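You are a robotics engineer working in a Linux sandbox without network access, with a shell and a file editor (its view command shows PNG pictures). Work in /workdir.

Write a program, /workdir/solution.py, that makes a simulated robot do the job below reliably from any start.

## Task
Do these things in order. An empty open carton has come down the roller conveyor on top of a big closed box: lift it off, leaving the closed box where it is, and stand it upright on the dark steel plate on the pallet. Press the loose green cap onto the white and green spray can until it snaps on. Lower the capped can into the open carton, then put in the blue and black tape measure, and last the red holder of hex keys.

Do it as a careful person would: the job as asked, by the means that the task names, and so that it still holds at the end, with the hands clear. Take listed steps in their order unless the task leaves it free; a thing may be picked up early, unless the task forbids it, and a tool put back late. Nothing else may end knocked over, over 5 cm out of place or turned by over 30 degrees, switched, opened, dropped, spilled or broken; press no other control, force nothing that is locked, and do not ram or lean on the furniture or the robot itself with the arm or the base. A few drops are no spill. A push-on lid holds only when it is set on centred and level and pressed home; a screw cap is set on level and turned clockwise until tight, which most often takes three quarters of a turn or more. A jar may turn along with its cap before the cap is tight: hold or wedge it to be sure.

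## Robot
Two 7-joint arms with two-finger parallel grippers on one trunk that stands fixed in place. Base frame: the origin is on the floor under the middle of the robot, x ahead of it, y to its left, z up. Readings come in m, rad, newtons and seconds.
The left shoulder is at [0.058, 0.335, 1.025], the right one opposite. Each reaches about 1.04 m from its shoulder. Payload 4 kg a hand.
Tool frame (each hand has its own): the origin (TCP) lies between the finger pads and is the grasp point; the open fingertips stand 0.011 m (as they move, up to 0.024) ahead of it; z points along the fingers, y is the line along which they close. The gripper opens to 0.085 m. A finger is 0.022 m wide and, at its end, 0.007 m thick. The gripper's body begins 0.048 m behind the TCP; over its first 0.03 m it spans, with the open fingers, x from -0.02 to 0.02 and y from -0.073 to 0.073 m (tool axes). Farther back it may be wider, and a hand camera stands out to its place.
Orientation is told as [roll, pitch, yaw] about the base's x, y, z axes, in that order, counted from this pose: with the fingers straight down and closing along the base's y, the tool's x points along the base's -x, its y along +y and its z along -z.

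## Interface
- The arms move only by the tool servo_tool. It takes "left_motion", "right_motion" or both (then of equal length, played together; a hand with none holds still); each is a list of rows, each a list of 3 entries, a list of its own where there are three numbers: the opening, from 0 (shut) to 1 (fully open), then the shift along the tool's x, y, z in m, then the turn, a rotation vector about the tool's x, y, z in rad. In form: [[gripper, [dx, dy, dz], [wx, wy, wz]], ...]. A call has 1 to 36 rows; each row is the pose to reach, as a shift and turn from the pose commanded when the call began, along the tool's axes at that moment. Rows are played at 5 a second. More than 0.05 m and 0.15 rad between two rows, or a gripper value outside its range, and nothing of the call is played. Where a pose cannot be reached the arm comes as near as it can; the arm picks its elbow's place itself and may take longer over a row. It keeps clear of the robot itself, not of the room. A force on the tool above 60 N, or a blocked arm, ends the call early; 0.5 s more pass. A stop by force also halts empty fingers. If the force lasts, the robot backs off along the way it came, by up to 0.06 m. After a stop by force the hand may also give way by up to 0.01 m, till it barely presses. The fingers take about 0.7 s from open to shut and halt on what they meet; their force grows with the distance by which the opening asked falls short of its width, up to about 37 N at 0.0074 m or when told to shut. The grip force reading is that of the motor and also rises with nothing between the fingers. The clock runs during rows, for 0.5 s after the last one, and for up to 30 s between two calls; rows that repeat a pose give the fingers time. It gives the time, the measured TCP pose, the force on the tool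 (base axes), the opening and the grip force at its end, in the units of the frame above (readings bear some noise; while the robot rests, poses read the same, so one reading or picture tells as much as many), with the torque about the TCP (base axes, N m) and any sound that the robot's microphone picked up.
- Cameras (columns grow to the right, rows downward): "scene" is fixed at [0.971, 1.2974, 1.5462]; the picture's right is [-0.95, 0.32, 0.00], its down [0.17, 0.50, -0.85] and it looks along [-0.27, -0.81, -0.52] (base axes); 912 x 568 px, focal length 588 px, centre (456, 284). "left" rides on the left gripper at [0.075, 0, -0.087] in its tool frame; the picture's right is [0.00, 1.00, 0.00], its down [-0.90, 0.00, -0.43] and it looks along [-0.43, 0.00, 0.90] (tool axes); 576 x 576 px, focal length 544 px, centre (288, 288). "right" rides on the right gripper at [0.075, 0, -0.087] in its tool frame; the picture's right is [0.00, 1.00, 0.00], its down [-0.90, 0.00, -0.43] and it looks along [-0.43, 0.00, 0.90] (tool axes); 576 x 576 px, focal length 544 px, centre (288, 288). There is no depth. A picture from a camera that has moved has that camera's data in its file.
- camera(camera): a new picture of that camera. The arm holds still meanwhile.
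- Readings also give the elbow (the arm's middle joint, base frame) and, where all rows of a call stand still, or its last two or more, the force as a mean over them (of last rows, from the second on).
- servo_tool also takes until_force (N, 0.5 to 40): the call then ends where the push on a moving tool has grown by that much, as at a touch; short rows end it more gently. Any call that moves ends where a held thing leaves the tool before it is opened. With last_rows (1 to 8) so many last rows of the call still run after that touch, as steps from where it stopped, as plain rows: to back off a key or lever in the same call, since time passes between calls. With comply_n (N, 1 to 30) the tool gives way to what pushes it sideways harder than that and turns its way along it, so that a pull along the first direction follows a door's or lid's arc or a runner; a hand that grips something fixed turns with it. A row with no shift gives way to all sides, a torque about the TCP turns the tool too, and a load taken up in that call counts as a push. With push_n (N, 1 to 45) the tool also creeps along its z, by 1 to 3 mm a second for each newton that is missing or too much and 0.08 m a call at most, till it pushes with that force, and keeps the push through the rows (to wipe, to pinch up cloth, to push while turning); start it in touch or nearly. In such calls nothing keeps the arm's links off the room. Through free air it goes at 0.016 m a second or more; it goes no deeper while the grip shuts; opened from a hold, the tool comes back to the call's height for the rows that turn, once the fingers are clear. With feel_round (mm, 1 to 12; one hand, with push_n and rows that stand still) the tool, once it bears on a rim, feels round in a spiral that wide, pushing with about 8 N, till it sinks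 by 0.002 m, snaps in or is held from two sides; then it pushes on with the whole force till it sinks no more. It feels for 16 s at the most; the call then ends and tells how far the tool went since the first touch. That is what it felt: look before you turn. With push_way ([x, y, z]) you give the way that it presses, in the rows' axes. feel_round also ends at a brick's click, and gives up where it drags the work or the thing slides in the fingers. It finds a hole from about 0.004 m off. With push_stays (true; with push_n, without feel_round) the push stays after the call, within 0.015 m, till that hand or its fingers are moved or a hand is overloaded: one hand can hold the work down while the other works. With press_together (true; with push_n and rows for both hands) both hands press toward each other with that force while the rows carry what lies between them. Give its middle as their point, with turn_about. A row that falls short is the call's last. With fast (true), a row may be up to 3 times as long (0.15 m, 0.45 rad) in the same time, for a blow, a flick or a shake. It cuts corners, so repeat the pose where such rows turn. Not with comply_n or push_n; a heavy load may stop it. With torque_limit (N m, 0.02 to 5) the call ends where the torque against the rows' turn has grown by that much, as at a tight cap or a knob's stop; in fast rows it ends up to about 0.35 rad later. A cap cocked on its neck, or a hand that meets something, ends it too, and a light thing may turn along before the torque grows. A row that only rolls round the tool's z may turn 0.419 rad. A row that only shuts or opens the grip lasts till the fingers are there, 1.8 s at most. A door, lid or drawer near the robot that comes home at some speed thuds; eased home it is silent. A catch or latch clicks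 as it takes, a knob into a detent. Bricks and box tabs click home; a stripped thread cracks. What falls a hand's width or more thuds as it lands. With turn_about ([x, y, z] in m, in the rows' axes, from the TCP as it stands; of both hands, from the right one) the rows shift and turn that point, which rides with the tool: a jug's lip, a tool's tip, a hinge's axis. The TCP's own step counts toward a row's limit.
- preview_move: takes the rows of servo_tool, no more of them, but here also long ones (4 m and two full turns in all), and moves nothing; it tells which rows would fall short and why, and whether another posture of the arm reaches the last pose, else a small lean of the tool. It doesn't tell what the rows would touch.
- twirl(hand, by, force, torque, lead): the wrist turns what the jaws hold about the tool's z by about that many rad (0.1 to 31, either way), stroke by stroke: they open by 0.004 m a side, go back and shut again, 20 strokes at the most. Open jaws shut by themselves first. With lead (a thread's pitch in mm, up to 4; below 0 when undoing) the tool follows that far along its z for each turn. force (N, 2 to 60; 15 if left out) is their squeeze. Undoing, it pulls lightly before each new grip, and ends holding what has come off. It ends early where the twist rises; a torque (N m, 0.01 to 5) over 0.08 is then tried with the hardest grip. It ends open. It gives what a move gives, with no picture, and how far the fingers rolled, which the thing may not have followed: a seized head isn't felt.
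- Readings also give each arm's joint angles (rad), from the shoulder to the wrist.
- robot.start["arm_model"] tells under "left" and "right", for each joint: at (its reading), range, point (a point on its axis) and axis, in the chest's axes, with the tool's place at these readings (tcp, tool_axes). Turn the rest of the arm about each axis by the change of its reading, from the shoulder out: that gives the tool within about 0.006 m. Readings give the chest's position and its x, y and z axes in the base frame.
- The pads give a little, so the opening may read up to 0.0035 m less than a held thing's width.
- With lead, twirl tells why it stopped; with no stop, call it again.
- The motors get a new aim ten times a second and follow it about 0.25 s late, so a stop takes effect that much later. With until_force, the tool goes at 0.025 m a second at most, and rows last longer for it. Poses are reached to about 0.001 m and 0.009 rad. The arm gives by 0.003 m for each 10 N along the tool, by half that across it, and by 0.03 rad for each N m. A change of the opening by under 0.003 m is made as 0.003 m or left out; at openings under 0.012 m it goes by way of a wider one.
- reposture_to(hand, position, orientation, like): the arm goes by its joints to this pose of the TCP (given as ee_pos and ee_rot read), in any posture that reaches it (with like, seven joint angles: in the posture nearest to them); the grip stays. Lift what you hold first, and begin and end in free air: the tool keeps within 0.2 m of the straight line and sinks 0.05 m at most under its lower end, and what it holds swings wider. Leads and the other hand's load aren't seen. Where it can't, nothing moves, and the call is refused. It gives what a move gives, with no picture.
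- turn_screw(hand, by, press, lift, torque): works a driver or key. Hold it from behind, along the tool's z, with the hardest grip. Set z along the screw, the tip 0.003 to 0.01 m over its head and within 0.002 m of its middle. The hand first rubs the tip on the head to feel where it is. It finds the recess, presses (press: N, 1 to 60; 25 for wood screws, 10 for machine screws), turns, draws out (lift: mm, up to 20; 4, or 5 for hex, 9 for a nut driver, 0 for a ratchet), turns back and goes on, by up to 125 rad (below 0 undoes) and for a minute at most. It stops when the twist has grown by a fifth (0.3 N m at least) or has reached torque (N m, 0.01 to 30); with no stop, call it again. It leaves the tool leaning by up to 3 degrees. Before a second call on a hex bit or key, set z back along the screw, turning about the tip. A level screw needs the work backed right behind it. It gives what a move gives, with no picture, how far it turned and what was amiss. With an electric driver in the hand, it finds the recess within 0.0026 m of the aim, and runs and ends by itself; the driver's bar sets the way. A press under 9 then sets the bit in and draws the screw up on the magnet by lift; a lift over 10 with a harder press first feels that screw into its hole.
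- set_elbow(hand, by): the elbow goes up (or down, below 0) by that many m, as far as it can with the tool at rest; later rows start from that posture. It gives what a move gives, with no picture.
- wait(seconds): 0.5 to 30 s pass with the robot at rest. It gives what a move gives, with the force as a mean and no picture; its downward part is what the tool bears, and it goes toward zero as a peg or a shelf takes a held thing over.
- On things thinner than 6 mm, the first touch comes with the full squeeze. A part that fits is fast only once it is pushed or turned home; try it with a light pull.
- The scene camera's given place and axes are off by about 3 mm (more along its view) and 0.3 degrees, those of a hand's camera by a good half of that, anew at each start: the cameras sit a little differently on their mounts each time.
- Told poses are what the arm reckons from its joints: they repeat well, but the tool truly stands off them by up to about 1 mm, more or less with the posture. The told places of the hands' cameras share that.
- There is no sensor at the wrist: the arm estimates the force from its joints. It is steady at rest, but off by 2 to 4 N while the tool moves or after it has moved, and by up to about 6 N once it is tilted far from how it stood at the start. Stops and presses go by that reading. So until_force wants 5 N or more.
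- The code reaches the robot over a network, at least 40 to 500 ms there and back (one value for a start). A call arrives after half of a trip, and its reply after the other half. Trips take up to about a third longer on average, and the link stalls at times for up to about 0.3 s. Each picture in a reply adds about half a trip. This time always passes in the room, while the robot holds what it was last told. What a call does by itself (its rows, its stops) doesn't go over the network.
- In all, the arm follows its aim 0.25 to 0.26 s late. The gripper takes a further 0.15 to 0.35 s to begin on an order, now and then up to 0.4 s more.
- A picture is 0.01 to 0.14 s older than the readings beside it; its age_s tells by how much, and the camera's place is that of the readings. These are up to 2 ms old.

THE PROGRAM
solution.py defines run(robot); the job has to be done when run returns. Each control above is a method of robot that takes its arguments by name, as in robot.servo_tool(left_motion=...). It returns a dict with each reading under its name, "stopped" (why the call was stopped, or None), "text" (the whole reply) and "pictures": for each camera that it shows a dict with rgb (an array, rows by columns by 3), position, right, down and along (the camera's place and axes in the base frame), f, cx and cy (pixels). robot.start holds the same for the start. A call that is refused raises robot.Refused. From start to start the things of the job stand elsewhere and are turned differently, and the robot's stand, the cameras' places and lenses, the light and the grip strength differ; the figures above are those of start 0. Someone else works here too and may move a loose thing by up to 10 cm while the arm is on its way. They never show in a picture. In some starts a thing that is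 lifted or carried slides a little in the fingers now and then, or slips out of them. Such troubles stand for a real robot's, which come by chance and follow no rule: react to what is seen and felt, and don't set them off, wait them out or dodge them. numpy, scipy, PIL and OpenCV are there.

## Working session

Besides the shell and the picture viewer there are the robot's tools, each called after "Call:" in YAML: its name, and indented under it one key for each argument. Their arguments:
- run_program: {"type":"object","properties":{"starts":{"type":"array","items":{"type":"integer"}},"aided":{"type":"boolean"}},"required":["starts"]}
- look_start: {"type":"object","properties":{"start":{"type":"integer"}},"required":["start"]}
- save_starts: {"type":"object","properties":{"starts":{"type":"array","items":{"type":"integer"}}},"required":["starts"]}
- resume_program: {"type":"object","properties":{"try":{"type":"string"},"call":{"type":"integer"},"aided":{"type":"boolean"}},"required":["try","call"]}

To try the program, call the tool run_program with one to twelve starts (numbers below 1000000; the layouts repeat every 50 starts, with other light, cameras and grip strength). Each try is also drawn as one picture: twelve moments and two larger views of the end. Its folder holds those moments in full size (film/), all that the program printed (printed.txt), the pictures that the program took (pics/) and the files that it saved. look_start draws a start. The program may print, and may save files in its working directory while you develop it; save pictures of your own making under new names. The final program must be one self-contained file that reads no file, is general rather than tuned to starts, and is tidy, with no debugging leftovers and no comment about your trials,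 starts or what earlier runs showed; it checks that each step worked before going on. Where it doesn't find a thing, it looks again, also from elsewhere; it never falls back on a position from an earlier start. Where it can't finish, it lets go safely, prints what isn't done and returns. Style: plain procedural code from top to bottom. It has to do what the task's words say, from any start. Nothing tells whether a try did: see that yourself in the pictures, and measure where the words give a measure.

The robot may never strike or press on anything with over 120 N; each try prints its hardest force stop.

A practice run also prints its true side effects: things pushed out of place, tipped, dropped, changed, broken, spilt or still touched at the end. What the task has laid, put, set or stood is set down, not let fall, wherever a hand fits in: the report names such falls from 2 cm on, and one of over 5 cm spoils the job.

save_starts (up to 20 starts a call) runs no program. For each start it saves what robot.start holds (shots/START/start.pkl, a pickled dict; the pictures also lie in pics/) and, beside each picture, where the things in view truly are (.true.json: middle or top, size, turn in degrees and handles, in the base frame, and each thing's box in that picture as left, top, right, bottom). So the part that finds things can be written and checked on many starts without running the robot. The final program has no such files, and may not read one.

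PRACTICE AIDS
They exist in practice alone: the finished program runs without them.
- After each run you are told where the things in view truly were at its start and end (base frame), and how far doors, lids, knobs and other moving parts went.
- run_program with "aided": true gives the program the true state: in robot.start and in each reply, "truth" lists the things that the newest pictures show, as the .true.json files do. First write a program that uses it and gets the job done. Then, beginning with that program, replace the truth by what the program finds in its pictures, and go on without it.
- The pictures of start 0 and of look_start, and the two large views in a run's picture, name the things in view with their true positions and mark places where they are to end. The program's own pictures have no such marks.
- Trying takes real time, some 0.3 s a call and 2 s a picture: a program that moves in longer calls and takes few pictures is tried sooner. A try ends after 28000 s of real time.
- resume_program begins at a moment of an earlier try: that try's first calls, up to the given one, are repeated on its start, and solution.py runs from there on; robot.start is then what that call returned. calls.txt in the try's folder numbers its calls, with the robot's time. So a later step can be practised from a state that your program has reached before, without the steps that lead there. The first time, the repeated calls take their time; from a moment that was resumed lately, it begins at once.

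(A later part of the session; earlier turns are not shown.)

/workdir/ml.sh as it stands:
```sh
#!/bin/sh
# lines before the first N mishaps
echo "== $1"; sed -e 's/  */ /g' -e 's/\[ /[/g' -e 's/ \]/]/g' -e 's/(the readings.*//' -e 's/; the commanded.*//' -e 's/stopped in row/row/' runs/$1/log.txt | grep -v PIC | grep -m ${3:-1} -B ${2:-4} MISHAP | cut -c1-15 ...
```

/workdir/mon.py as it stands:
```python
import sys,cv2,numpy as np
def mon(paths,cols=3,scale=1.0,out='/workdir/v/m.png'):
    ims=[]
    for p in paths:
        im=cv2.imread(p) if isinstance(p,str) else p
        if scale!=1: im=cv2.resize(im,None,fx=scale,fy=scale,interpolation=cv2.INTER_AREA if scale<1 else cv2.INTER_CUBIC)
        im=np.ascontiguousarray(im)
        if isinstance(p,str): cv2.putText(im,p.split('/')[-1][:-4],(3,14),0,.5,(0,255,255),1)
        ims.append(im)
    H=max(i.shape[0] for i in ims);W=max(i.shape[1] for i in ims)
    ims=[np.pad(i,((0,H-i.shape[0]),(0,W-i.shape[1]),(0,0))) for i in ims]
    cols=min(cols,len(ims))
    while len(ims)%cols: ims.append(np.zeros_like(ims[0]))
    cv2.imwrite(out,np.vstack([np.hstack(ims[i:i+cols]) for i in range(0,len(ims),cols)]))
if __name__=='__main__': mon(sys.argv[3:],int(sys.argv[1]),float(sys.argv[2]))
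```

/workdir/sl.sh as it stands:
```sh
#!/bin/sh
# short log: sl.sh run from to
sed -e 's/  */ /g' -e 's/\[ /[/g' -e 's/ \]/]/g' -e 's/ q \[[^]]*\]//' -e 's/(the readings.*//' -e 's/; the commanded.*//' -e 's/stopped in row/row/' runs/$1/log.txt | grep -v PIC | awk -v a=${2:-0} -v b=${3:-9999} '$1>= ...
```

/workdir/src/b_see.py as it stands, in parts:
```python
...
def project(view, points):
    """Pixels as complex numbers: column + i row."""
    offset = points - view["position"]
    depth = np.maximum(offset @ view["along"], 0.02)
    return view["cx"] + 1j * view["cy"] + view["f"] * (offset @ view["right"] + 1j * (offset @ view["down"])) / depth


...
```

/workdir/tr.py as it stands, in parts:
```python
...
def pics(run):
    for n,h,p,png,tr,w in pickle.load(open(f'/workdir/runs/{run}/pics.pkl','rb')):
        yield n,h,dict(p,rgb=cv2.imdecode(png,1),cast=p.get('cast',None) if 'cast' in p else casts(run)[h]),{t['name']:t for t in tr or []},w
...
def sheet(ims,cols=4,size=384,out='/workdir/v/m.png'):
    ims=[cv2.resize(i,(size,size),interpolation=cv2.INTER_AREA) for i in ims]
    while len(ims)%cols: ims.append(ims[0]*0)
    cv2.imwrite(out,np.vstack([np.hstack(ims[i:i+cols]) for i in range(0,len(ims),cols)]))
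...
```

```bash
cd /workdir && ./sl.sh 026_start31 604 683 130; ./ml.sh 026_start2 7 4 | tail -9; grep "left the tool" runs/026*/log.txt | sed -e 's/  */ /g' -e 's/\[ /[/g' -e 's/ F.*\] / /' -e 's/(the readings.*//; s/runs.//; s/.log.txt//; s/: the held.*//; s/stopped in//' | cut -c1-120
```

```text
 607.3 #286 servo r 23 [0.31 -0.888 0.972] w0.0360/45 F [0. -1. -2.] 
 615.2 #287 servo r 36 [0.31 -0.888 0.794] w0.0360/45 F [-0. -2. -0.] 
 616.5 #288 servo r 4 [0.31 -0.888 0.794] w0.0360/44 F [-0. -2. 1.] row 3 (right hand): the force on the tool changed by as much a
 616.5 MISHAP The key holder did not come to rest where it should.
 618.5 #289 servo r 6 [0.31 -0.888 0.97] w0.0360/45 F [-1. -2. -3.] 
 620.0 #290 servo r 2 [0.31 -0.888 0.971] w0.0360/44 F [0. -1. -2.] 
 627.9 #291 servo r 36 [0.31 -0.887 0.794] w0.0360/45 F [-1. -2. 0.] 
 629.1 #292 servo r 4 [0.31 -0.887 0.794] w0.0360/45 F [2. -3. -0.] row 3 (right hand): the force on the tool changed by as much a
 629.1 MISHAP The key holder did not come to rest where it should.
 631.2 #293 servo r 6 [0.309 -0.887 0.971] w0.0360/45 F [-1. -1. -1.] 
 632.7 #294 servo r 2 [0.309 -0.887 0.971] w0.0360/45 F [-0. -2. -3.] 
 640.6 #295 servo r 36 [0.31 -0.888 0.794] w0.0360/45 F [-1. -2. -1.] 
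 642.0 #296 servo r 4 [0.311 -0.888 0.794] w0.0360/45 F [-1. -1. 2.] row 3 (right hand): the force on the tool changed by as much 
 642.0 MISHAP The key holder did not come to rest where it should.
 643.9 #297 servo r 6 [0.31 -0.887 0.97] w0.0360/45 F [-0. -3. -3.] 
 645.4 #298 servo r 2 [0.31 -0.888 0.971] w0.0360/44 F [0. -2. -2.] 
 653.3 #299 servo r 36 [0.31 -0.889 0.794] w0.0360/45 F [-2. -1. 1.] 
 654.6 #300 servo r 4 [0.31 -0.889 0.794] w0.0360/45 F [-1. 0. 1.] row 3 (right hand): the force on the tool changed by as much as
 654.6 MISHAP The key holder did not come to rest where it should.
 656.5 #301 servo r 6 [0.309 -0.89 0.97] w0.0360/45 F [0. -2. -0.] 
 657.9 #302 servo r 2 [0.317 -0.887 0.971] w0.0360/45 F [-0. -2. -3.] 
 665.9 #303 servo r 36 [0.316 -0.886 0.794] w0.0360/44 F [1. -2. -1.] 
 667.4 #304 servo r 4 [0.317 -0.887 0.774] w0.0360/45 F [-0. -2. -1.] 
 669.8 #305 servo r 18 [0.316 -0.886 0.762] w0.0360/45 F [-2. -1. 2.] row 8 (right hand): the force on the tool changed by as much
 671.2 #306 servo r 1 [0.316 -0.886 0.762] w0.0505/0 F [-2. -1. 2.] 
 673.7 #307 servo r 9 [0.318 -0.888 0.971] w0.0505/0 F [-1. -2. -1.] 
 675.2 #308 servo r 1 [0.318 -0.888 0.971] w0.0851/0 F [-1. -2. -1.] 
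 676.1 #309 servo r 1 [0.318 -0.888 0.978] w0.0851/0 F [-1. -1. -0.] 
 682.7 #310 repos r 0 [0.28 -0.818 1.248] w0.0851/0 F [-0. -3. -2.] 
 682.7 detect carton 0.36 [0.281 -0.819 0.727 1.554] err [-6.3 -1.9 -0.9] yaw 0 tilt 0
 682.7 detect key holder 0.49 [0.316 -0.885 0.727 0.771] err [-2.8 -1.1 -6.9] yaw 0 tilt 0
--
 346.6 #173 servo r 1 [0.289 -0.825 1.248] w0.0703/0 F [-0. -0. 2.] q [-1.1 0.4 0. 0.8 -0. 1.6 0.] 
 349.9 #174 servo r 14 [0.724 -0.584 0.977] w0.0703/0 F [1. -1. 2.] q [-0.4 1. -0.1 0.4 0.1 1.6 -0.1] 
 349.9 refit key holder 0.53 [0.734 -0.588 0.728 2.704] err [-0.4 3.2 0.1] yaw -0 tilt 0
 351.9 #176 servo r 4 [0.725 -0.582 0.83] w0.0703/0 F [-1. 0. 0.] q [-0.4 1.1 -0.1 0.8 0.1 1.1 -0.1] 
 351.9 refit key holder 0.57 [0.733 -0.589 0.728 2.701] err [-0.6 2.2 0.1] yaw -0 tilt 0
 353.2 #178 servo r 1 [0.724 -0.584 0.832] w0.0703/0 F [-1. 0. 0.] q [-0.4 1.1 -0.1 0.8 0.1 1.1 -0.1] 
 356.8 #179 servo r 16 [0.732 -0.588 0.774] w0.0703/0 F [-2. -1. 3.] q [-0.4 1.2 -0.1 0.8 0.1 1.1 -0.1] row 16 (right hand): the force on the tool cha
 356.8 MISHAP The fingers met something on their way to the key holder.
026_start18: 389.7 #191 servo r 22 [0.552 -0.781 0.971] w0.0000/24 thud  row 14 (right hand)
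026_start33: 95.2 #41 servo r 7 [0.528 -0.449 1.01 ] w0.0000/32  row 5 (right hand)
026_start33: 195.6 #92 servo r 10 [0.593 0.052 0.988] w0.0589/0 thud  row 6 (right hand)
026_start33: 449.9 #226 servo r 6 [0.604 -0.509 0.932] w0.0000/33  row 5 (right hand)
```

```bash
cd /workdir && python3 -c "
from tr import *
ims=[]
for r,lo in (('026_start31',0),('025_start23',0),('026_start25',0)):
    c=0
    for n,h,p,T,w in pics(r):
        t=T.get('tape measure')
        if t and (t.get('tilt') or 0)>80 and np.linalg.norm(p['position']-t['centre'])<.42:
            px=project(p,np.array(t['centre'])); d=np.linalg.norm(p['position']-t['centre']); s=int(.06*544/d)
            x,y=int(px.real),int(px.imag)
            if s<x<576-s and s<y<576-s and c<4: ims.append(p['rgb'][y-s:y+s,x-s:x+s,::-1].copy()); c+=1; print(r,n,t['centre'],t['yaw'],t.get('size'))
sheet(ims,4,300)"
```

```text
026_start31 220 [0.527, -0.911, 0.744] -167.0 [0.072, 0.032, 0.067]
026_start31 223 [0.527, -0.911, 0.744] -167.0 [0.072, 0.032, 0.067]
026_start31 225 [0.527, -0.911, 0.744] -167.0 [0.072, 0.032, 0.067]
026_start31 239 [0.541, -0.939, 0.744] -163.0 [0.072, 0.032, 0.067]
025_start23 139 [0.765, -0.487, 0.744] 160.0 [0.072, 0.032, 0.067]
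025_start23 141 [0.765, -0.487, 0.744] 160.0 [0.072, 0.032, 0.067]
026_start25 203 [0.464, -0.947, 0.744] 118.0 [0.072, 0.032, 0.067]
026_start25 209 [0.464, -0.947, 0.744] 118.0 [0.072, 0.032, 0.067]
026_start25 215 [0.464, -0.947, 0.744] 118.0 [0.072, 0.032, 0.067]
026_start25 221 [0.464, -0.947, 0.744] 118.0 [0.072, 0.032, 0.067]
```

View /workdir/v/m.png

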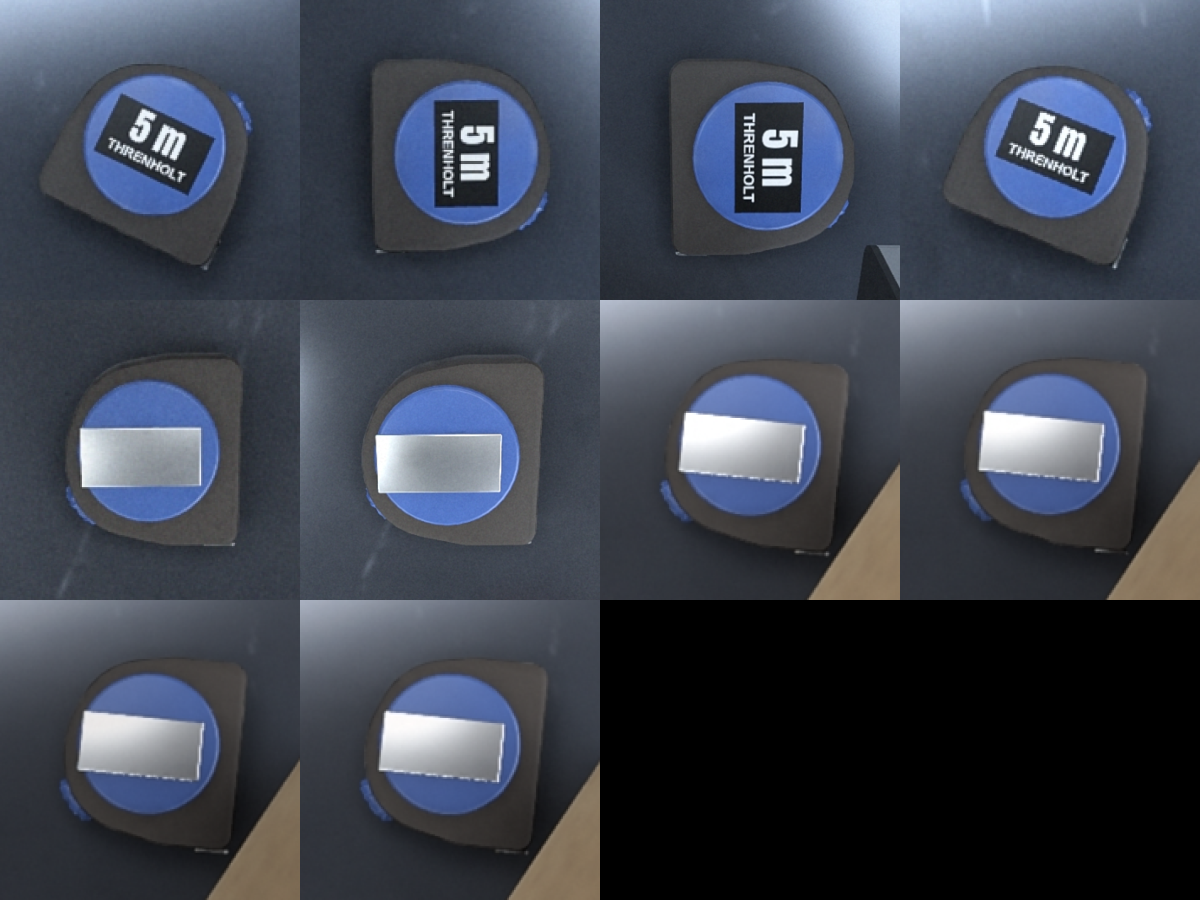

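```bash
cd /workdir && ./sl.sh 026_start2 356 385 150; grep -h -c "met something" runs/018*/log.txt runs/02[4-6]*/log.txt | tr '\n' ' '; grep -h -B1 "servo r 1 .*w0.03[2-7][0-9]/[2-4][0-9] " runs/02[4-6]*/log.txt | grep "force on the tool" | cut -c1-170 | head
```

```text
 356.8 #179 servo r 16 [0.732 -0.588 0.774] w0.0703/0 F [-2. -1. 3.] row 16 (right hand): the force on the tool changed by as much as was asked
 356.8 MISHAP The fingers met something on their way to the key holder.
 358.9 #180 servo r 7 [0.731 -0.588 0.978] w0.0703/0 F [-2. -0. 3.] 
 360.0 #181 servo r 1 [0.731 -0.588 0.978] w0.0851/0 F [-1. 0. 2.] 
 363.4 #182 repos r 0 [0.29 -0.825 1.249] w0.0851/0 F [-1. 1. 2.] 
 363.4 detect carton 0.44 [0.29 -0.825 0.728 1.559] err [0.4 -0.5 0.1] yaw 0 tilt 0
 367.6 #184 repos r 0 [0.679 -0.569 1.164] w0.0851/0 F [-1. 0. 0.] 
 367.6 detect key holder 0.48 [0.798 -0.557 0.728 2.751] err [0.3 3.3 0.1] yaw 1 tilt 0
 370.4 #186 repos r 0 [0.753 -0.543 0.992] w0.0851/0 F [-2. -1. 4.] 
 370.4 detect key holder 0.45 [0.797 -0.558 0.728 2.75] err [-1.2 2.2 0.1] yaw 1 tilt 0
 370.4 hold key holder [-0. 0. 0. 3.142] tilt 22 worth 0.85
 374.4 #188 servo r 1 [0.752 -0.544 0.993] w0.0703/0 F [-2. -1. 3.] 
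 375.5 #189 servo r 2 [0.771 -0.547 0.978] w0.0703/0 F [-1. -1. 2.] 
 375.5 refit key holder 0.53 [0.797 -0.558 0.728 2.746] err [-1.3 2.4 0.1] yaw 0 tilt 0
 377.4 #191 servo r 4 [0.771 -0.546 0.826] w0.0703/0 F [-0. -1. 3.] 
 377.4 refit key holder 0.59 [0.797 -0.558 0.728 2.748] err [-0.8 1.8 0.1] yaw 0 tilt 0
 378.8 #193 servo r 1 [0.772 -0.548 0.826] w0.0703/0 F [0. -0. 3.] 
 382.3 #194 servo r 15 [0.797 -0.558 0.757] w0.0703/0 F [-1. -1. 2.] 
 384.2 #195 servo r 1 [0.796 -0.558 0.757] w0.0360/42 F [-3. -0. 3.] 
0 0 0 0 0 0 0 0 0 0 0 0 0 0 0 1 0 0 0 0 1 0 0 0 0 0 0 1 0 0 0 0 0 0 0 0 
```

```bash
cd /workdir && cat build.sh && wc -l src/*.py && cat src/a_base.py src/b_see.py
```

```text
#!/bin/sh
cd /workdir
if [ "$1" = final ]; then cat src/a_base.py src/b_see.py src/c_plan.py src/d_job.py > solution.py
else cat src/a_base.py src/b_see.py src/c_plan.py src/d_job.py src/z_dev.py $1 > solution.py; fi
python3 -c "import ast;ast.parse(open('solution.py').read())" && wc -l solution.py
  256 src/a_base.py
  222 src/b_see.py
  171 src/c_plan.py
  467 src/d_job.py
   50 src/z_dev.py
 1166 total
"""Moves an open carton from the conveyor to the steel plate, caps the spray can and packs the carton.

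Things are found by fitting their outlines to the hand cameras' pictures. A thing's pose is (x, y, z of its foot, yaw);
a tool pose is (point, axes). The left hand lifts the carton and hands it to the right hand, which does the rest.
"""
import cv2
import numpy as np
from scipy.spatial.transform import Rotation

UP = np.array([0.0, 0.0, 1.0])
LEVEL = np.array([1.0, 1.0, 0.0])
FINGERS_DOWN = np.diag([1.0, -1.0, -1.0])
SHOULDER = {"left": np.array([0.058, 0.335, 1.025]), "right": np.array([0.058, -0.335, 1.025])}
UPPER_ARM, FOREARM, WRIST_TO_TCP = 0.421, 0.314, 0.309
REACH = 0.724
CAMERA_AT = np.array([0.075, 0.0, -0.087])
CAMERA_PITCH = 0.444
FULL_OPENING = 0.085

CARTON = (0.304, 0.228, 0.18)
CAP_SEAT = 0.13
SIZES = {"carton": CARTON, "key holder": (0.105, 0.036, 0.028),
         "cap": (0.065, 0.065, 0.046), "upturned cap": (0.065, 0.065, 0.046), "lying cap": (0.046, 0.065, 0.065),
         "can": (0.066, 0.066, 0.162), "capped can": (0.066, 0.066, 0.176), "lying can": (0.176, 0.066, 0.066),
         "tape": (0.072, 0.032, 0.067), "lying tape": (0.072, 0.067, 0.032)}
GOOD_FIT = {"carton": 0.31, "key holder": 0.3, "cap": 0.35, "upturned cap": 0.35, "lying cap": 0.35,
            "can": 0.28, "capped can": 0.35, "lying can": 0.3, "tape": 0.32, "lying tape": 0.32}
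CAP_STATES = ("cap", "upturned cap", "lying cap")
MAP_CELL, MAP_HALF = 0.005, 220

# Foot heights to be searched, and where to look, as (degrees, distance) from the shoulder.
PLATE_HEIGHTS = np.arange(0.62, 0.87, 0.04)
CARTON_HEIGHTS = np.arange(0.7, 1.0, 0.03)
SURVEY_LOOKS = [(25, 0.65), (-5, 0.65), (-35, 0.6), (-65, 0.55)]
NEAR_LOOKS = [(-40, 0.35), (0, 0.4), (-80, 0.4)]
FAR_LOOKS = [(20, 0.9), (-5, 0.9), (-30, 0.9)]
CARTON_LOOKS = [(15, 0.82), (62, 0.58), (40, 0.7), (75, 0.45), (75, 0.75), (0, 0.65)]

HANDOVER = np.array([0.576, 0.0, 0.0])
CARRY_HEIGHT = 0.21
RIGHT_WALL_TILT = np.radians(20)
TILTS, FAR_TILTS, SKEWS = (0, 8, 15, 22, 30, 38, 45), (15, 30, 38, 45, 52, 60, 68), (0, 20, 32, 44)
TIPPING_TILT = np.radians(65)
CAP_GRIP = 0.059
ATTEMPTS = 6

state = {}
things = {}
held = {}


class Mishap(Exception):
    """A step went wrong and may be tried again."""


# ---------------------------------------------------------------- geometry

def wrap(angle):
    return (angle + np.pi) % (2 * np.pi) - np.pi


def flat(angle):
    """Level unit vector that points along the angle."""
    return np.stack([np.cos(angle), np.sin(angle), np.zeros_like(angle)], -1)


def yawed(angle):
    return Rotation.from_rotvec(np.multiply.outer(angle, UP)).as_matrix()


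def apart(first, second):
    """Level distance between points or poses."""
    return np.linalg.norm(first[..., :2] - second[..., :2], axis=-1)


def tool_axes(heading, tilt, cant=0.0):
    """Tool axes with the camera's side toward heading and the fingers tilted that way from straight down."""
    angles = np.stack(np.broadcast_arrays(heading, -np.asarray(tilt), cant), -1)
    return Rotation.from_euler("ZYX", angles).as_matrix() @ FINGERS_DOWN


def tool_angles(axes):
    heading, pitch, cant = Rotation.from_matrix(axes @ FINGERS_DOWN).as_euler("ZYX").T
    return heading, -pitch, cant


def bearing(hand, point):
    offset = point - SHOULDER[hand]
    return np.arctan2(offset[..., 1], offset[..., 0])


def around(hand, degrees, radius, height):
    """The point at that bearing and distance from the shoulder."""
    return SHOULDER[hand] * LEVEL + np.asarray(radius)[..., None] * flat(np.radians(degrees)) + height * UP


def within_reach(hand, point, axes):
    """The point, drawn level toward the shoulder as far as the arm's length asks."""
    wrist = point - WRIST_TO_TCP * axes[..., 2] - SHOULDER[hand]
    radius = np.hypot(wrist[..., 0], wrist[..., 1])
    allowed = np.sqrt(np.maximum(REACH ** 2 - wrist[..., 2] ** 2, 0.01))
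    return point - wrist * LEVEL * np.maximum(1 - allowed / radius, 0)[..., None]


def arm_shape(hand, point, axes):
    """Azimuth, shoulder lean, elbow bend, wrist bend and wrist roll with the elbow up, and the shoulder-to-wrist span."""
    wrist = point - WRIST_TO_TCP * axes[..., 2]
    offset = wrist - SHOULDER[hand]
    full_span = np.linalg.norm(offset, axis=-1)
    span = np.clip(full_span, 0.15, UPPER_ARM + FOREARM - 1e-4)
    azimuth = bearing(hand, wrist)
    lean = np.arccos(offset[..., 2] / full_span) - np.arccos((UPPER_ARM ** 2 + span ** 2 - FOREARM ** 2) / (2 * UPPER_ARM * span))
    elbow_bend = np.arccos((span ** 2 - UPPER_ARM ** 2 - FOREARM ** 2) / (2 * UPPER_ARM * FOREARM))
    forearm = np.sin(lean + elbow_bend)[..., None] * flat(azimuth) + np.cos(lean + elbow_bend)[..., None] * UP
    wrist_bend = np.arccos(np.clip(np.sum(forearm * axes[..., 2], -1), -1, 1))
    return azimuth, lean, elbow_bend, wrist_bend, wrap(tool_angles(axes)[0] - azimuth), full_span


def ease(hand, point, axes):
    """How comfortably the arm holds a tool pose: 1 at best, below 0 if it cannot."""
    _, lean, elbow_bend, wrist_bend, roll, span = arm_shape(hand, point, axes)
    margins = [(REACH - span) / 0.04, (2.45 - elbow_bend) / 0.2, (2.0 - wrist_bend) / 0.12, (2.3 - abs(roll)) / 0.7,
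               0.3 + 2.5 * np.maximum(lean, 0)]
    return np.minimum(np.min(margins, 0), 1)


def overlook(hand, target, distance):
    """An easy tool pose whose camera looks down at the target from that distance."""
    dip, swing = np.radians(np.mgrid[50:116:3, -45:46:15]).reshape(2, -1)
    heading = bearing(hand, target) + swing
    axes = tool_axes(heading, np.pi / 2 - dip + CAMERA_PITCH)
    points = target - distance * (np.cos(dip)[:, None] * flat(heading) - np.sin(dip)[:, None] * UP) - axes @ CAMERA_AT
    best = np.argmax(ease(hand, points, axes) - 0.5 * abs(dip - 1.5) - 0.5 * abs(swing))
    return within_reach(hand, points[best], axes[best]), axes[best]


# ---------------------------------------------------------------- moving

def tool_pose(hand):
    reading = state["reading"]
    turn = Rotation.from_euler("xyz", reading[hand + "_ee_rot"]).as_matrix()
    return np.array(reading[hand + "_ee_pos"]), turn @ np.diag([-1.0, 1.0, -1.0])


def command(control, **arguments):
    """Calls a control of the robot, heeds the cap's sounds and a slip, and tells why the call stopped, if it did."""
    reading = state["reading"] = getattr(state["robot"], control)(**arguments)
    sound = str(reading.get("heard"))
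    state["cap on"] = ("snap" in sound or state["cap on"]) and "pop" not in sound
    for side, name in held.items():
        if name and (reading[side + "_grip_width"] < 0.004 or reading[side + "_finger_force"] < 3):
            held[side], state["fell"] = None, True
            things[name][:2] = tool_pose(side)[0][:2]
            raise Mishap(f"The {name} slipped out of the {side} hand.")
    return reading["stopped"]


def send(hand, steps, **options):
    """Plays (shift, turn) steps at the hand's present opening."""
    rows = [[state["opening"][hand] / FULL_OPENING, list(map(float, shift)), list(map(float, turn))] for shift, turn in steps]
    return command("servo_tool", **{hand + "_motion": rows}, **options)


def grip(hand, opening):
    """Drives the fingers toward the opening and gives the width that they reach."""
    held[hand] = None
    if state["opening"][hand] != min(opening, FULL_OPENING):
        state["opening"][hand] = min(opening, FULL_OPENING)
        send(hand, [(np.zeros(3), np.zeros(3))])
    return state["reading"][hand + "_grip_width"]


def leg(hand, start, end, speed):
    """Poses from start to end, one a row; long ways swing round the shoulder, and a load rises slowly at arm's length."""
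    ends = []
    for point, axes in (start, end):
        heading, tilt, cant = tool_angles(axes)
        azimuth = bearing(hand, point)
        ends.append(np.array([azimuth, apart(point, SHOULDER[hand]), point[2], wrap(heading - azimuth), tilt, cant]))
    if abs(ends[0][3]) > 2.6:
        last_joint = state["reading"][hand + "_joint angles"][6] * (1 if hand == "right" else -1)
        ends[0][3] = last_joint + wrap(ends[0][3] - last_joint)
    share = np.linspace(0, 1, 200)[:, None]
    azimuth, radius, height, roll, tilt, cant = (ends[0] * (1 - share) + ends[1] * share).T
    points = SHOULDER[hand] * LEVEL + radius[:, None] * flat(azimuth) + height[:, None] * UP
    if abs(ends[1][0] - ends[0][0]) < 0.6:
        points = start[0] * (1 - share) + end[0] * share
    axes = tool_axes(azimuth + roll, tilt, cant)
    points = within_reach(hand, points, axes)
    turns = Rotation.from_matrix(axes[:-1].transpose(0, 2, 1) @ axes[1:]).magnitude()
    effort = np.maximum(np.linalg.norm(np.diff(points, axis=0), axis=1) / 0.044, turns / 0.132) / speed
    if held[hand]:
        climb = np.interp(apart(points[1:], SHOULDER[hand]), [0.7, 0.85], [0.044, 0.007])
        effort = np.maximum(effort, np.diff(points[:, 2]) / climb)
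    effort = np.concatenate([[0], np.cumsum(effort)])
    count = max(1, int(np.ceil(effort[-1])))
    picks = np.searchsorted(effort, effort[-1] * np.arange(1, count) / count)
    return [(points[i], axes[i]) for i in [*picks, -1]]


def is_at(hand, pose):
    point, axes = tool_pose(hand)
    return np.linalg.norm(point - pose[0]) < 0.006 and Rotation.from_matrix(pose[1].T @ axes).magnitude() < 0.06


def play(hand, poses):
    """Plays poses from where the tool is; tells whether it got to the last one."""
    origin, frame = tool_pose(hand)
    stopped = send(hand, [((point - origin) @ frame, Rotation.from_matrix(frame.T @ axes).as_rotvec()) for point, axes in poses])
    if stopped:
        raise Mishap(f"The {hand} arm {stopped}.")
    if not is_at(hand, poses[-1]):
        command("wait", seconds=1.5)
    return is_at(hand, poses[-1])


def move(hand, *waypoints, speed=1.0):
    """Takes the tool through the waypoints, all in free air."""
    poses = [tool_pose(hand)]
    for waypoint in waypoints:
        poses += leg(hand, poses[-1], waypoint, speed)
    for first in range(1, len(poses), 35):
        part = poses[first:first + 35]
        lead_in = leg(hand, tool_pose(hand), part[0], 1.1)[:-1]
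        if not play(hand, lead_in + part) and not play(hand, leg(hand, tool_pose(hand), part[-1], 0.3)[:36]):
            raise Mishap(f"The {hand} arm fell short.")


def swing(hand, pose):
    """Goes to a pose high in free air and takes up the elbow-up posture there."""
    azimuth, lean, elbow_bend, wrist_bend, roll, _ = map(float, arm_shape(hand, *pose))
    side = 1 if hand == "right" else -1
    turn = Rotation.from_matrix(pose[1] @ np.diag([-1.0, 1.0, -1.0])).as_euler("xyz")
    try:
        command("reposture_to", hand=hand, position=pose[0].tolist(), orientation=turn.tolist(),
                like=[side * azimuth, lean, 0, elbow_bend, 0, wrist_bend, side * roll])
    except state["robot"].Refused:
        move(hand, pose)


def slide(hand, shift, step=0.005, **options):
    """Shifts the tool straight, by that step a row, and tells why it stopped early, if it did."""
    count = max(1, int(np.ceil(np.linalg.norm(shift) / step)))
    stride = shift @ tool_pose(hand)[1] / count
    for first in range(0, count, 36):
        stopped = send(hand, [(stride * row, np.zeros(3)) for row in range(1, min(36, count - first) + 1)], **options)
        if stopped:
            return stopped
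    return None


def lower(hand, height, slack=0.03):
    """Lowers a load until it rests, and tells whether it does so with the tool near that height."""
    slide(hand, min(height + 0.012 - tool_pose(hand)[0][2], 0) * UP, until_force=7)
    rests = slide(hand, -0.036 * UP, step=0.002, until_force=5) if tool_pose(hand)[0][2] < height + slack else None
    return rests is not None


# ---------------------------------------------------------------- seeing

def ring(radius, height):
    return radius * flat(np.linspace(0, 2 * np.pi, 24, endpoint=False)) + height * UP


def rectangle(length, width, height):
    return np.array([[length, width, 0], [-length, width, 0], [-length, -width, 0], [length, -width, 0]]) / 2 + height * UP


def tape_flank(offset):
    """One side of the tape measure: a flat foot under a round back."""
    arch = [[0.0355 * np.cos(angle), offset, 0.035 + 0.036 * np.sin(angle)] for angle in np.linspace(0, np.pi, 9)]
    return np.array(arch + [[-0.033, offset, 0.0], [0.033, offset, 0.0]])


# Each look has outlines (points whose silhouette should lie on edges) and the colour shares inside the first one.
CAP_BODY = np.vstack([ring(0.0325, 0.0), ring(0.0325, 0.043), ring(0.029, 0.046)])
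CAN_BODY = np.vstack([ring(0.033, 0.0), ring(0.033, 0.124), ring(0.0085, 0.161)])
HOLDER_SIDE = np.vstack([rectangle(0.104, 0.005, 0.006), rectangle(0.104, 0.005, 0.027)])
TAPE_BODY = np.vstack([tape_flank(-0.015), tape_flank(0.015)])
LOOKS = {
    "carton": ([rectangle(0.305, 0.228, 0.182), rectangle(0.317, 0.239, 0.182)], {"brown": 0.95}),
    "cap": ([CAP_BODY], {"green": 0.8}),
    "upturned cap": ([CAP_BODY], {"green": 0.8}),
    "lying cap": ([np.vstack([ring(0.0325, -0.022), ring(0.0325, 0.022)])[:, ::-1] + 0.0325 * UP], {"green": 0.8}),
    "can": ([CAN_BODY, ring(0.0325, 0.126), ring(0.013, 0.15)], {"pale": 0.45}),
    "capped can": ([CAP_BODY + CAP_SEAT * UP], {"green": 0.8}),
    "lying can": ([np.vstack([ring(0.033, -0.088), ring(0.033, 0.087)])[:, ::-1] + 0.033 * UP], {"green": 0.15, "pale": 0.2}),
    "tape": ([TAPE_BODY], {"blue": 0.04, "drab": 0.4}),
    "lying tape": ([TAPE_BODY[:, [0, 2, 1]] + [0, -0.0345, 0.016]], {"blue": 0.2, "drab": 0.15}),
    "key holder": ([np.vstack([rectangle(0.1, 0.038, 0.0), rectangle(0.105, 0.035, 0.026)]),
                    HOLDER_SIDE + [0, 0.0155, 0], HOLDER_SIDE - [0, 0.0155, 0]], {"red": 0.25}),
}
FINGER_TINT = np.array([-0.06, 0.0, 0.06])
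SAMPLES = 64
SUPPORT = np.exp(2j * np.pi * (np.arange(24) + 0.37) / 24)


def colour_cast(picture):
    """A hand camera's tint, in logs of red, green and blue, read off the faces of the open fingers."""
    rows, columns = (np.indices(picture["rgb"].shape[:2]) - np.array([picture["cy"], picture["cx"]])[:, None, None]) / picture["f"]
    faces = picture["rgb"][(abs(rows - 0.35) < 0.07) & (abs(abs(columns) - 0.435) < 0.015)]
    tint = np.median(np.log(faces + 6.0), 0)
    return (tint - tint.mean() - FINGER_TINT).astype(np.float32)


def study(picture, cast=0.0, fingers_from=None):
    """Adds the colour maps and the part not hidden by the fingers to a picture."""
    rgb = cv2.GaussianBlur(picture["rgb"].astype(np.float32), (0, 0), 0.8) + 6
    red, green, blue = (np.log(rgb) - cast).transpose(2, 0, 1)
    light, warmth = (red + green + blue) / 3, red - blue
    vividness = np.maximum(np.maximum(red, green), blue) - np.minimum(np.minimum(red, green), blue)
    rows, columns = np.indices(light.shape)
    clear = (rows > 3) & (columns > 3) & (rows < rows.max() - 3) & (columns < columns.max() - 3)
    if fingers_from is not None:
        clear &= (rows - picture["cy"] < 0.08 * picture["f"]) | (abs(columns - picture["cx"]) < fingers_from * picture["f"])
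    colours = {"green": (green - red > 0.15) & (green - blue > 0.08),
               "red": (red - green > 0.3) & (abs(green - blue) < 0.3),
               "blue": (warmth < -0.45) & (blue - green > 0.22),
               "brown": (warmth > 0.22) & (green - blue > 0.08) & (abs(red - green - 0.15) < 0.2),
               "drab": (abs(warmth - 0.05) < 0.1) & (light < np.log(150)),
               "pale": (vividness < 0.25) & (light > np.log(105))}
    tones = np.dstack([light, 2 * warmth, 2 * (green - light)])
    return dict(picture, clear=clear.astype(np.float32), colours=colours, tones=tones, layers={})


def beyond_load(view):
    """The view without the part that a thing between the fingers hides."""
    clear = view["clear"].copy()
    clear[int(view["cy"] - 0.11 * view["f"]):, int(view["cx"] - 0.33 * view["f"]):int(view["cx"] + 0.33 * view["f"])] = 0
    return dict(view, clear=clear, layers={})


def slopes(tones, blur):
    """Steps in the tones as complex numbers, without the broad shading that glare makes."""
    smooth = cv2.GaussianBlur(tones, (0, 0), blur) - cv2.GaussianBlur(tones, (0, 0), 4 * blur)
    return (cv2.Sobel(smooth, -1, 1, 0) + 1j * cv2.Sobel(smooth, -1, 0, 1)) * blur / 3


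def layers(view, colours, blur):
    """Stack of the clear part, the edges (as doubled angles, weighted by how they stand out) and the named colours."""
    key = (blur, *colours)
    if key not in view["layers"]:
        slope = slopes(view["tones"], blur)
        energy = (abs(slope) ** 2).sum(-1)
        edges = (slope ** 2).sum(-1) / (energy + cv2.GaussianBlur(energy, (0, 0), 3 * blur) + 0.06 ** 2)
        shares = [cv2.GaussianBlur(view["colours"][colour].astype(np.float32), (0, 0), blur) for colour in colours]
        stack = np.dstack([np.ones_like(energy), edges.real, edges.imag] + shares) * view["clear"][..., None]
        view["layers"] = {key: stack.astype(np.float32)}
    return view["layers"][key]


def project(view, points):
    """Pixels as complex numbers: column + i row."""
    offset = points - view["position"]
    depth = np.maximum(offset @ view["along"], 0.02)
    return view["cx"] + 1j * view["cy"] + view["f"] * (offset @ view["right"] + 1j * (offset @ view["down"])) / depth


def lookup(stack, pixels):
    columns, rows = (np.clip(part - 0.5, -2, 2000).astype(np.float32) for part in (pixels.real, pixels.imag))
    return cv2.remap(stack, columns, rows, cv2.INTER_LINEAR)


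def silhouette(view, points, poses):
    """Evenly spread pixels round the outline of the points at each pose (x, y, z, yaw), and its directions there."""
    pixels = project(view, points @ yawed(poses[:, 3]).transpose(0, 2, 1) + poses[:, None, :3])
    corners = np.take_along_axis(pixels, (pixels[..., None] * SUPPORT.conj()).real.argmax(1), 1)
    sides = np.roll(corners, -1, 1) - corners + 1e-6
    shares = (abs(sides) / abs(sides).sum(1, keepdims=True)).ravel()
    ends, marks = np.cumsum(shares), (np.arange(len(poses) * SAMPLES) + 0.5) / SAMPLES
    index = np.searchsorted(ends, marks)
    side = sides.ravel()[index]
    samples = corners.ravel()[index] + side * (1 - (ends[index] - marks) / shares[index])
    return samples.reshape(-1, SAMPLES), (side / abs(side)).reshape(-1, SAMPLES)


def agreement(views, name, poses, blur, least):
    """How well the look fits the views at each pose, from 0 to about 0.7.

    blur is the tolerance in metres; the fit counts for less where under the least share of the outline is in sight.
    """
    outlines, colours = LOOKS[name]
    inward = np.sqrt((np.arange(SAMPLES) * 0.618) % 1) * 0.95
    fit = seen = inside = 0
    for view in views:
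        distance = np.linalg.norm(poses[:, :3].mean(0) + outlines[0].mean(0) - view["position"])
        stack = layers(view, colours, float(np.clip(np.round(blur * view["f"] / distance), 1, 8)))
        for outline in outlines:
            samples, direction = silhouette(view, outline, poses)
            values = lookup(stack, samples)
            fit = fit - ((values[..., 1] + 1j * values[..., 2]) * direction.conj() ** 2).real.mean(1) / len(outlines)
            seen = seen + values[..., 0].mean(1) / len(outlines)
            if outline is outlines[0]:
                middle = samples.mean(1, keepdims=True)
                inside = inside + lookup(stack, middle + inward * (samples - middle)).mean(1)
    shares = inside[:, 3:] / (inside[:, :1] + 1e-6) / list(colours.values())
    return fit / np.maximum(seen, least) * np.minimum(shares, 1).min(1) ** 2


def polish(views, name, poses, spread, blur, least=0.8, rounds=12):
    """Climbs from each pose to the best fit near it; spread is the first step for x, y, z and yaw."""
    dice = np.random.default_rng(0)
    for step in range(rounds):
        shifts = dice.normal(size=(len(poses), 40, 4)) * np.array(spread) * 0.78 ** step
        shifts[:, 0] = 0
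        sight = poses[:, :3] + LOOKS[name][0][0].mean(0) - views[0]["position"]
        shifts[..., :2] += shifts[..., 2:3] * (sight[:, :2] / sight[:, 2:])[:, None]
        trials = poses[:, None] + shifts
        scores = agreement(views, name, trials.reshape(-1, 4), blur, least).reshape(len(poses), -1)
        poses = trials[np.arange(len(poses)), scores.argmax(1)]
    return poses, scores.max(1)


def candidates(view, name, heights, allowed):
    """Poses at which the view shows the look's colours."""
    outlines, colours = LOOKS[name]
    length, width, _ = SIZES[name]
    middle = outlines[0].mean(0)
    rows, columns = np.mgrid[2:view["clear"].shape[0]:5, 2:view["clear"].shape[1]:5].reshape(2, -1)
    rays = view["along"] + (np.outer(columns - view["cx"], view["right"]) + np.outer(rows - view["cy"], view["down"])) / view["f"]
    points = []
    for height in heights:
        depth = (height + middle[2] - view["position"][2]) / np.minimum(rays[:, 2], -0.1)
        feet = view["position"] + depth[:, None] * rays - middle
        usable = (depth > 0.05) & (view["clear"][rows, columns] > 0) & allowed(feet)
        if usable.any():
            window = int(0.7 * np.sqrt(length * width) * view["f"] / np.median(depth[usable])) + 1
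            shares = [cv2.blur(view["colours"][colour].astype(np.float32), (window, window))[rows, columns] / share
                      for colour, share in colours.items()]
            points.append(feet[usable & (np.min(shares, 0) > 0.7)])
    points = np.vstack(points + [np.zeros((0, 3))])
    points = points[np.unique(np.round(points / max(0.005, length / 16)), axis=0, return_index=True)[1]]
    lopsided = abs(middle[:2]).max() > 0.001
    yaws = np.arange(0, np.pi * (1 + lopsided), np.pi / 14) if length != width else [0.0]
    return np.array([[*point, yaw] for point in points for yaw in yaws]).reshape(-1, 4)


def detect(view, name, heights, allowed):
    """The best pose of a thing whose foot is at one of the heights and at an allowed point, and its fit."""
    poses = candidates(view, name, heights, allowed)
    if len(poses) == 0:
        return None, 0.0
    length, width, _ = SIZES[name]
    coarse = max(0.0035, length / 25)
    scores = np.concatenate([agreement([view], name, part, coarse, 0.8) for part in np.array_split(poses, len(poses) // 2000 + 1)])
    spread = np.array([coarse, coarse, np.ptp(heights) / len(heights) / 2, 0.1 * (length != width)])
    poses = poses[np.argsort(-scores)]
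    distinct = np.unique(np.round(poses / [3 * coarse, 3 * coarse, 0.03, 0.4]), axis=0, return_index=True)[1]
    poses, scores = polish([view], name, poses[np.sort(distinct)[:20]], spread, coarse / 2, rounds=6)
    poses, scores = polish([view], name, poses[np.argsort(-scores)[:8]], spread / 3, 0.001)
    scores *= abs(poses[:, 2] - np.mean(heights)) <= np.ptp(heights) / 2 + 0.015
    return poses[scores.argmax()], scores.max()


def is_hollow(view, pose):
    """Whether a standing cap shows its dark inside within a bright rim, and not its top."""
    rings = np.array([ring(radius, SIZES["cap"][2]) for radius in np.arange(0.008, 0.0345, 0.001)]) + pose[:3]
    green = lookup(view["rgb"].astype(np.float32), project(view, rings)) @ [-0.5, 1, -0.5]
    return np.median(green[-6:].max(0)) > 1.35 * np.median(green[:-8])


def bare_steel(views, spot):
    """Map round a spot on the plate: how far each cell lies inside the smooth surface that reaches to that spot."""
    rows, columns = np.mgrid[-MAP_HALF:MAP_HALF, -MAP_HALF:MAP_HALF] * MAP_CELL
    seen = rough = False
    for view in views:
        unscratched = study({"rgb": cv2.medianBlur(view["rgb"], 9)})["tones"]
        steps = cv2.dilate(np.linalg.norm(slopes(unscratched, 1.5), axis=-1).astype(np.float32), np.ones((5, 5)))
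        values = lookup(np.dstack([view["clear"], steps]), project(view, spot + np.dstack([columns, rows, 0 * rows])))
        clear = cv2.erode(values[..., 0], np.ones((5, 5))) > 0.99
        seen, rough = seen | clear, rough | (clear & (values[..., 1] > 0.07))
    _, specks, facts, _ = cv2.connectedComponentsWithStats(rough.astype(np.uint8))
    rough &= facts[specks, cv2.CC_STAT_AREA] * MAP_CELL ** 2 > 0.035 ** 2
    room = cv2.distanceTransform((seen & ~rough).astype(np.uint8), cv2.DIST_L2, 5) * MAP_CELL
    _, regions = cv2.connectedComponents((room > 0.025).astype(np.uint8))
    sizes = np.bincount(regions.ravel())
    nearby = np.unique(regions[(np.hypot(rows, columns) < 0.3) & (regions > 0)])
    return room * (regions == nearby[sizes[nearby].argmax()])
```

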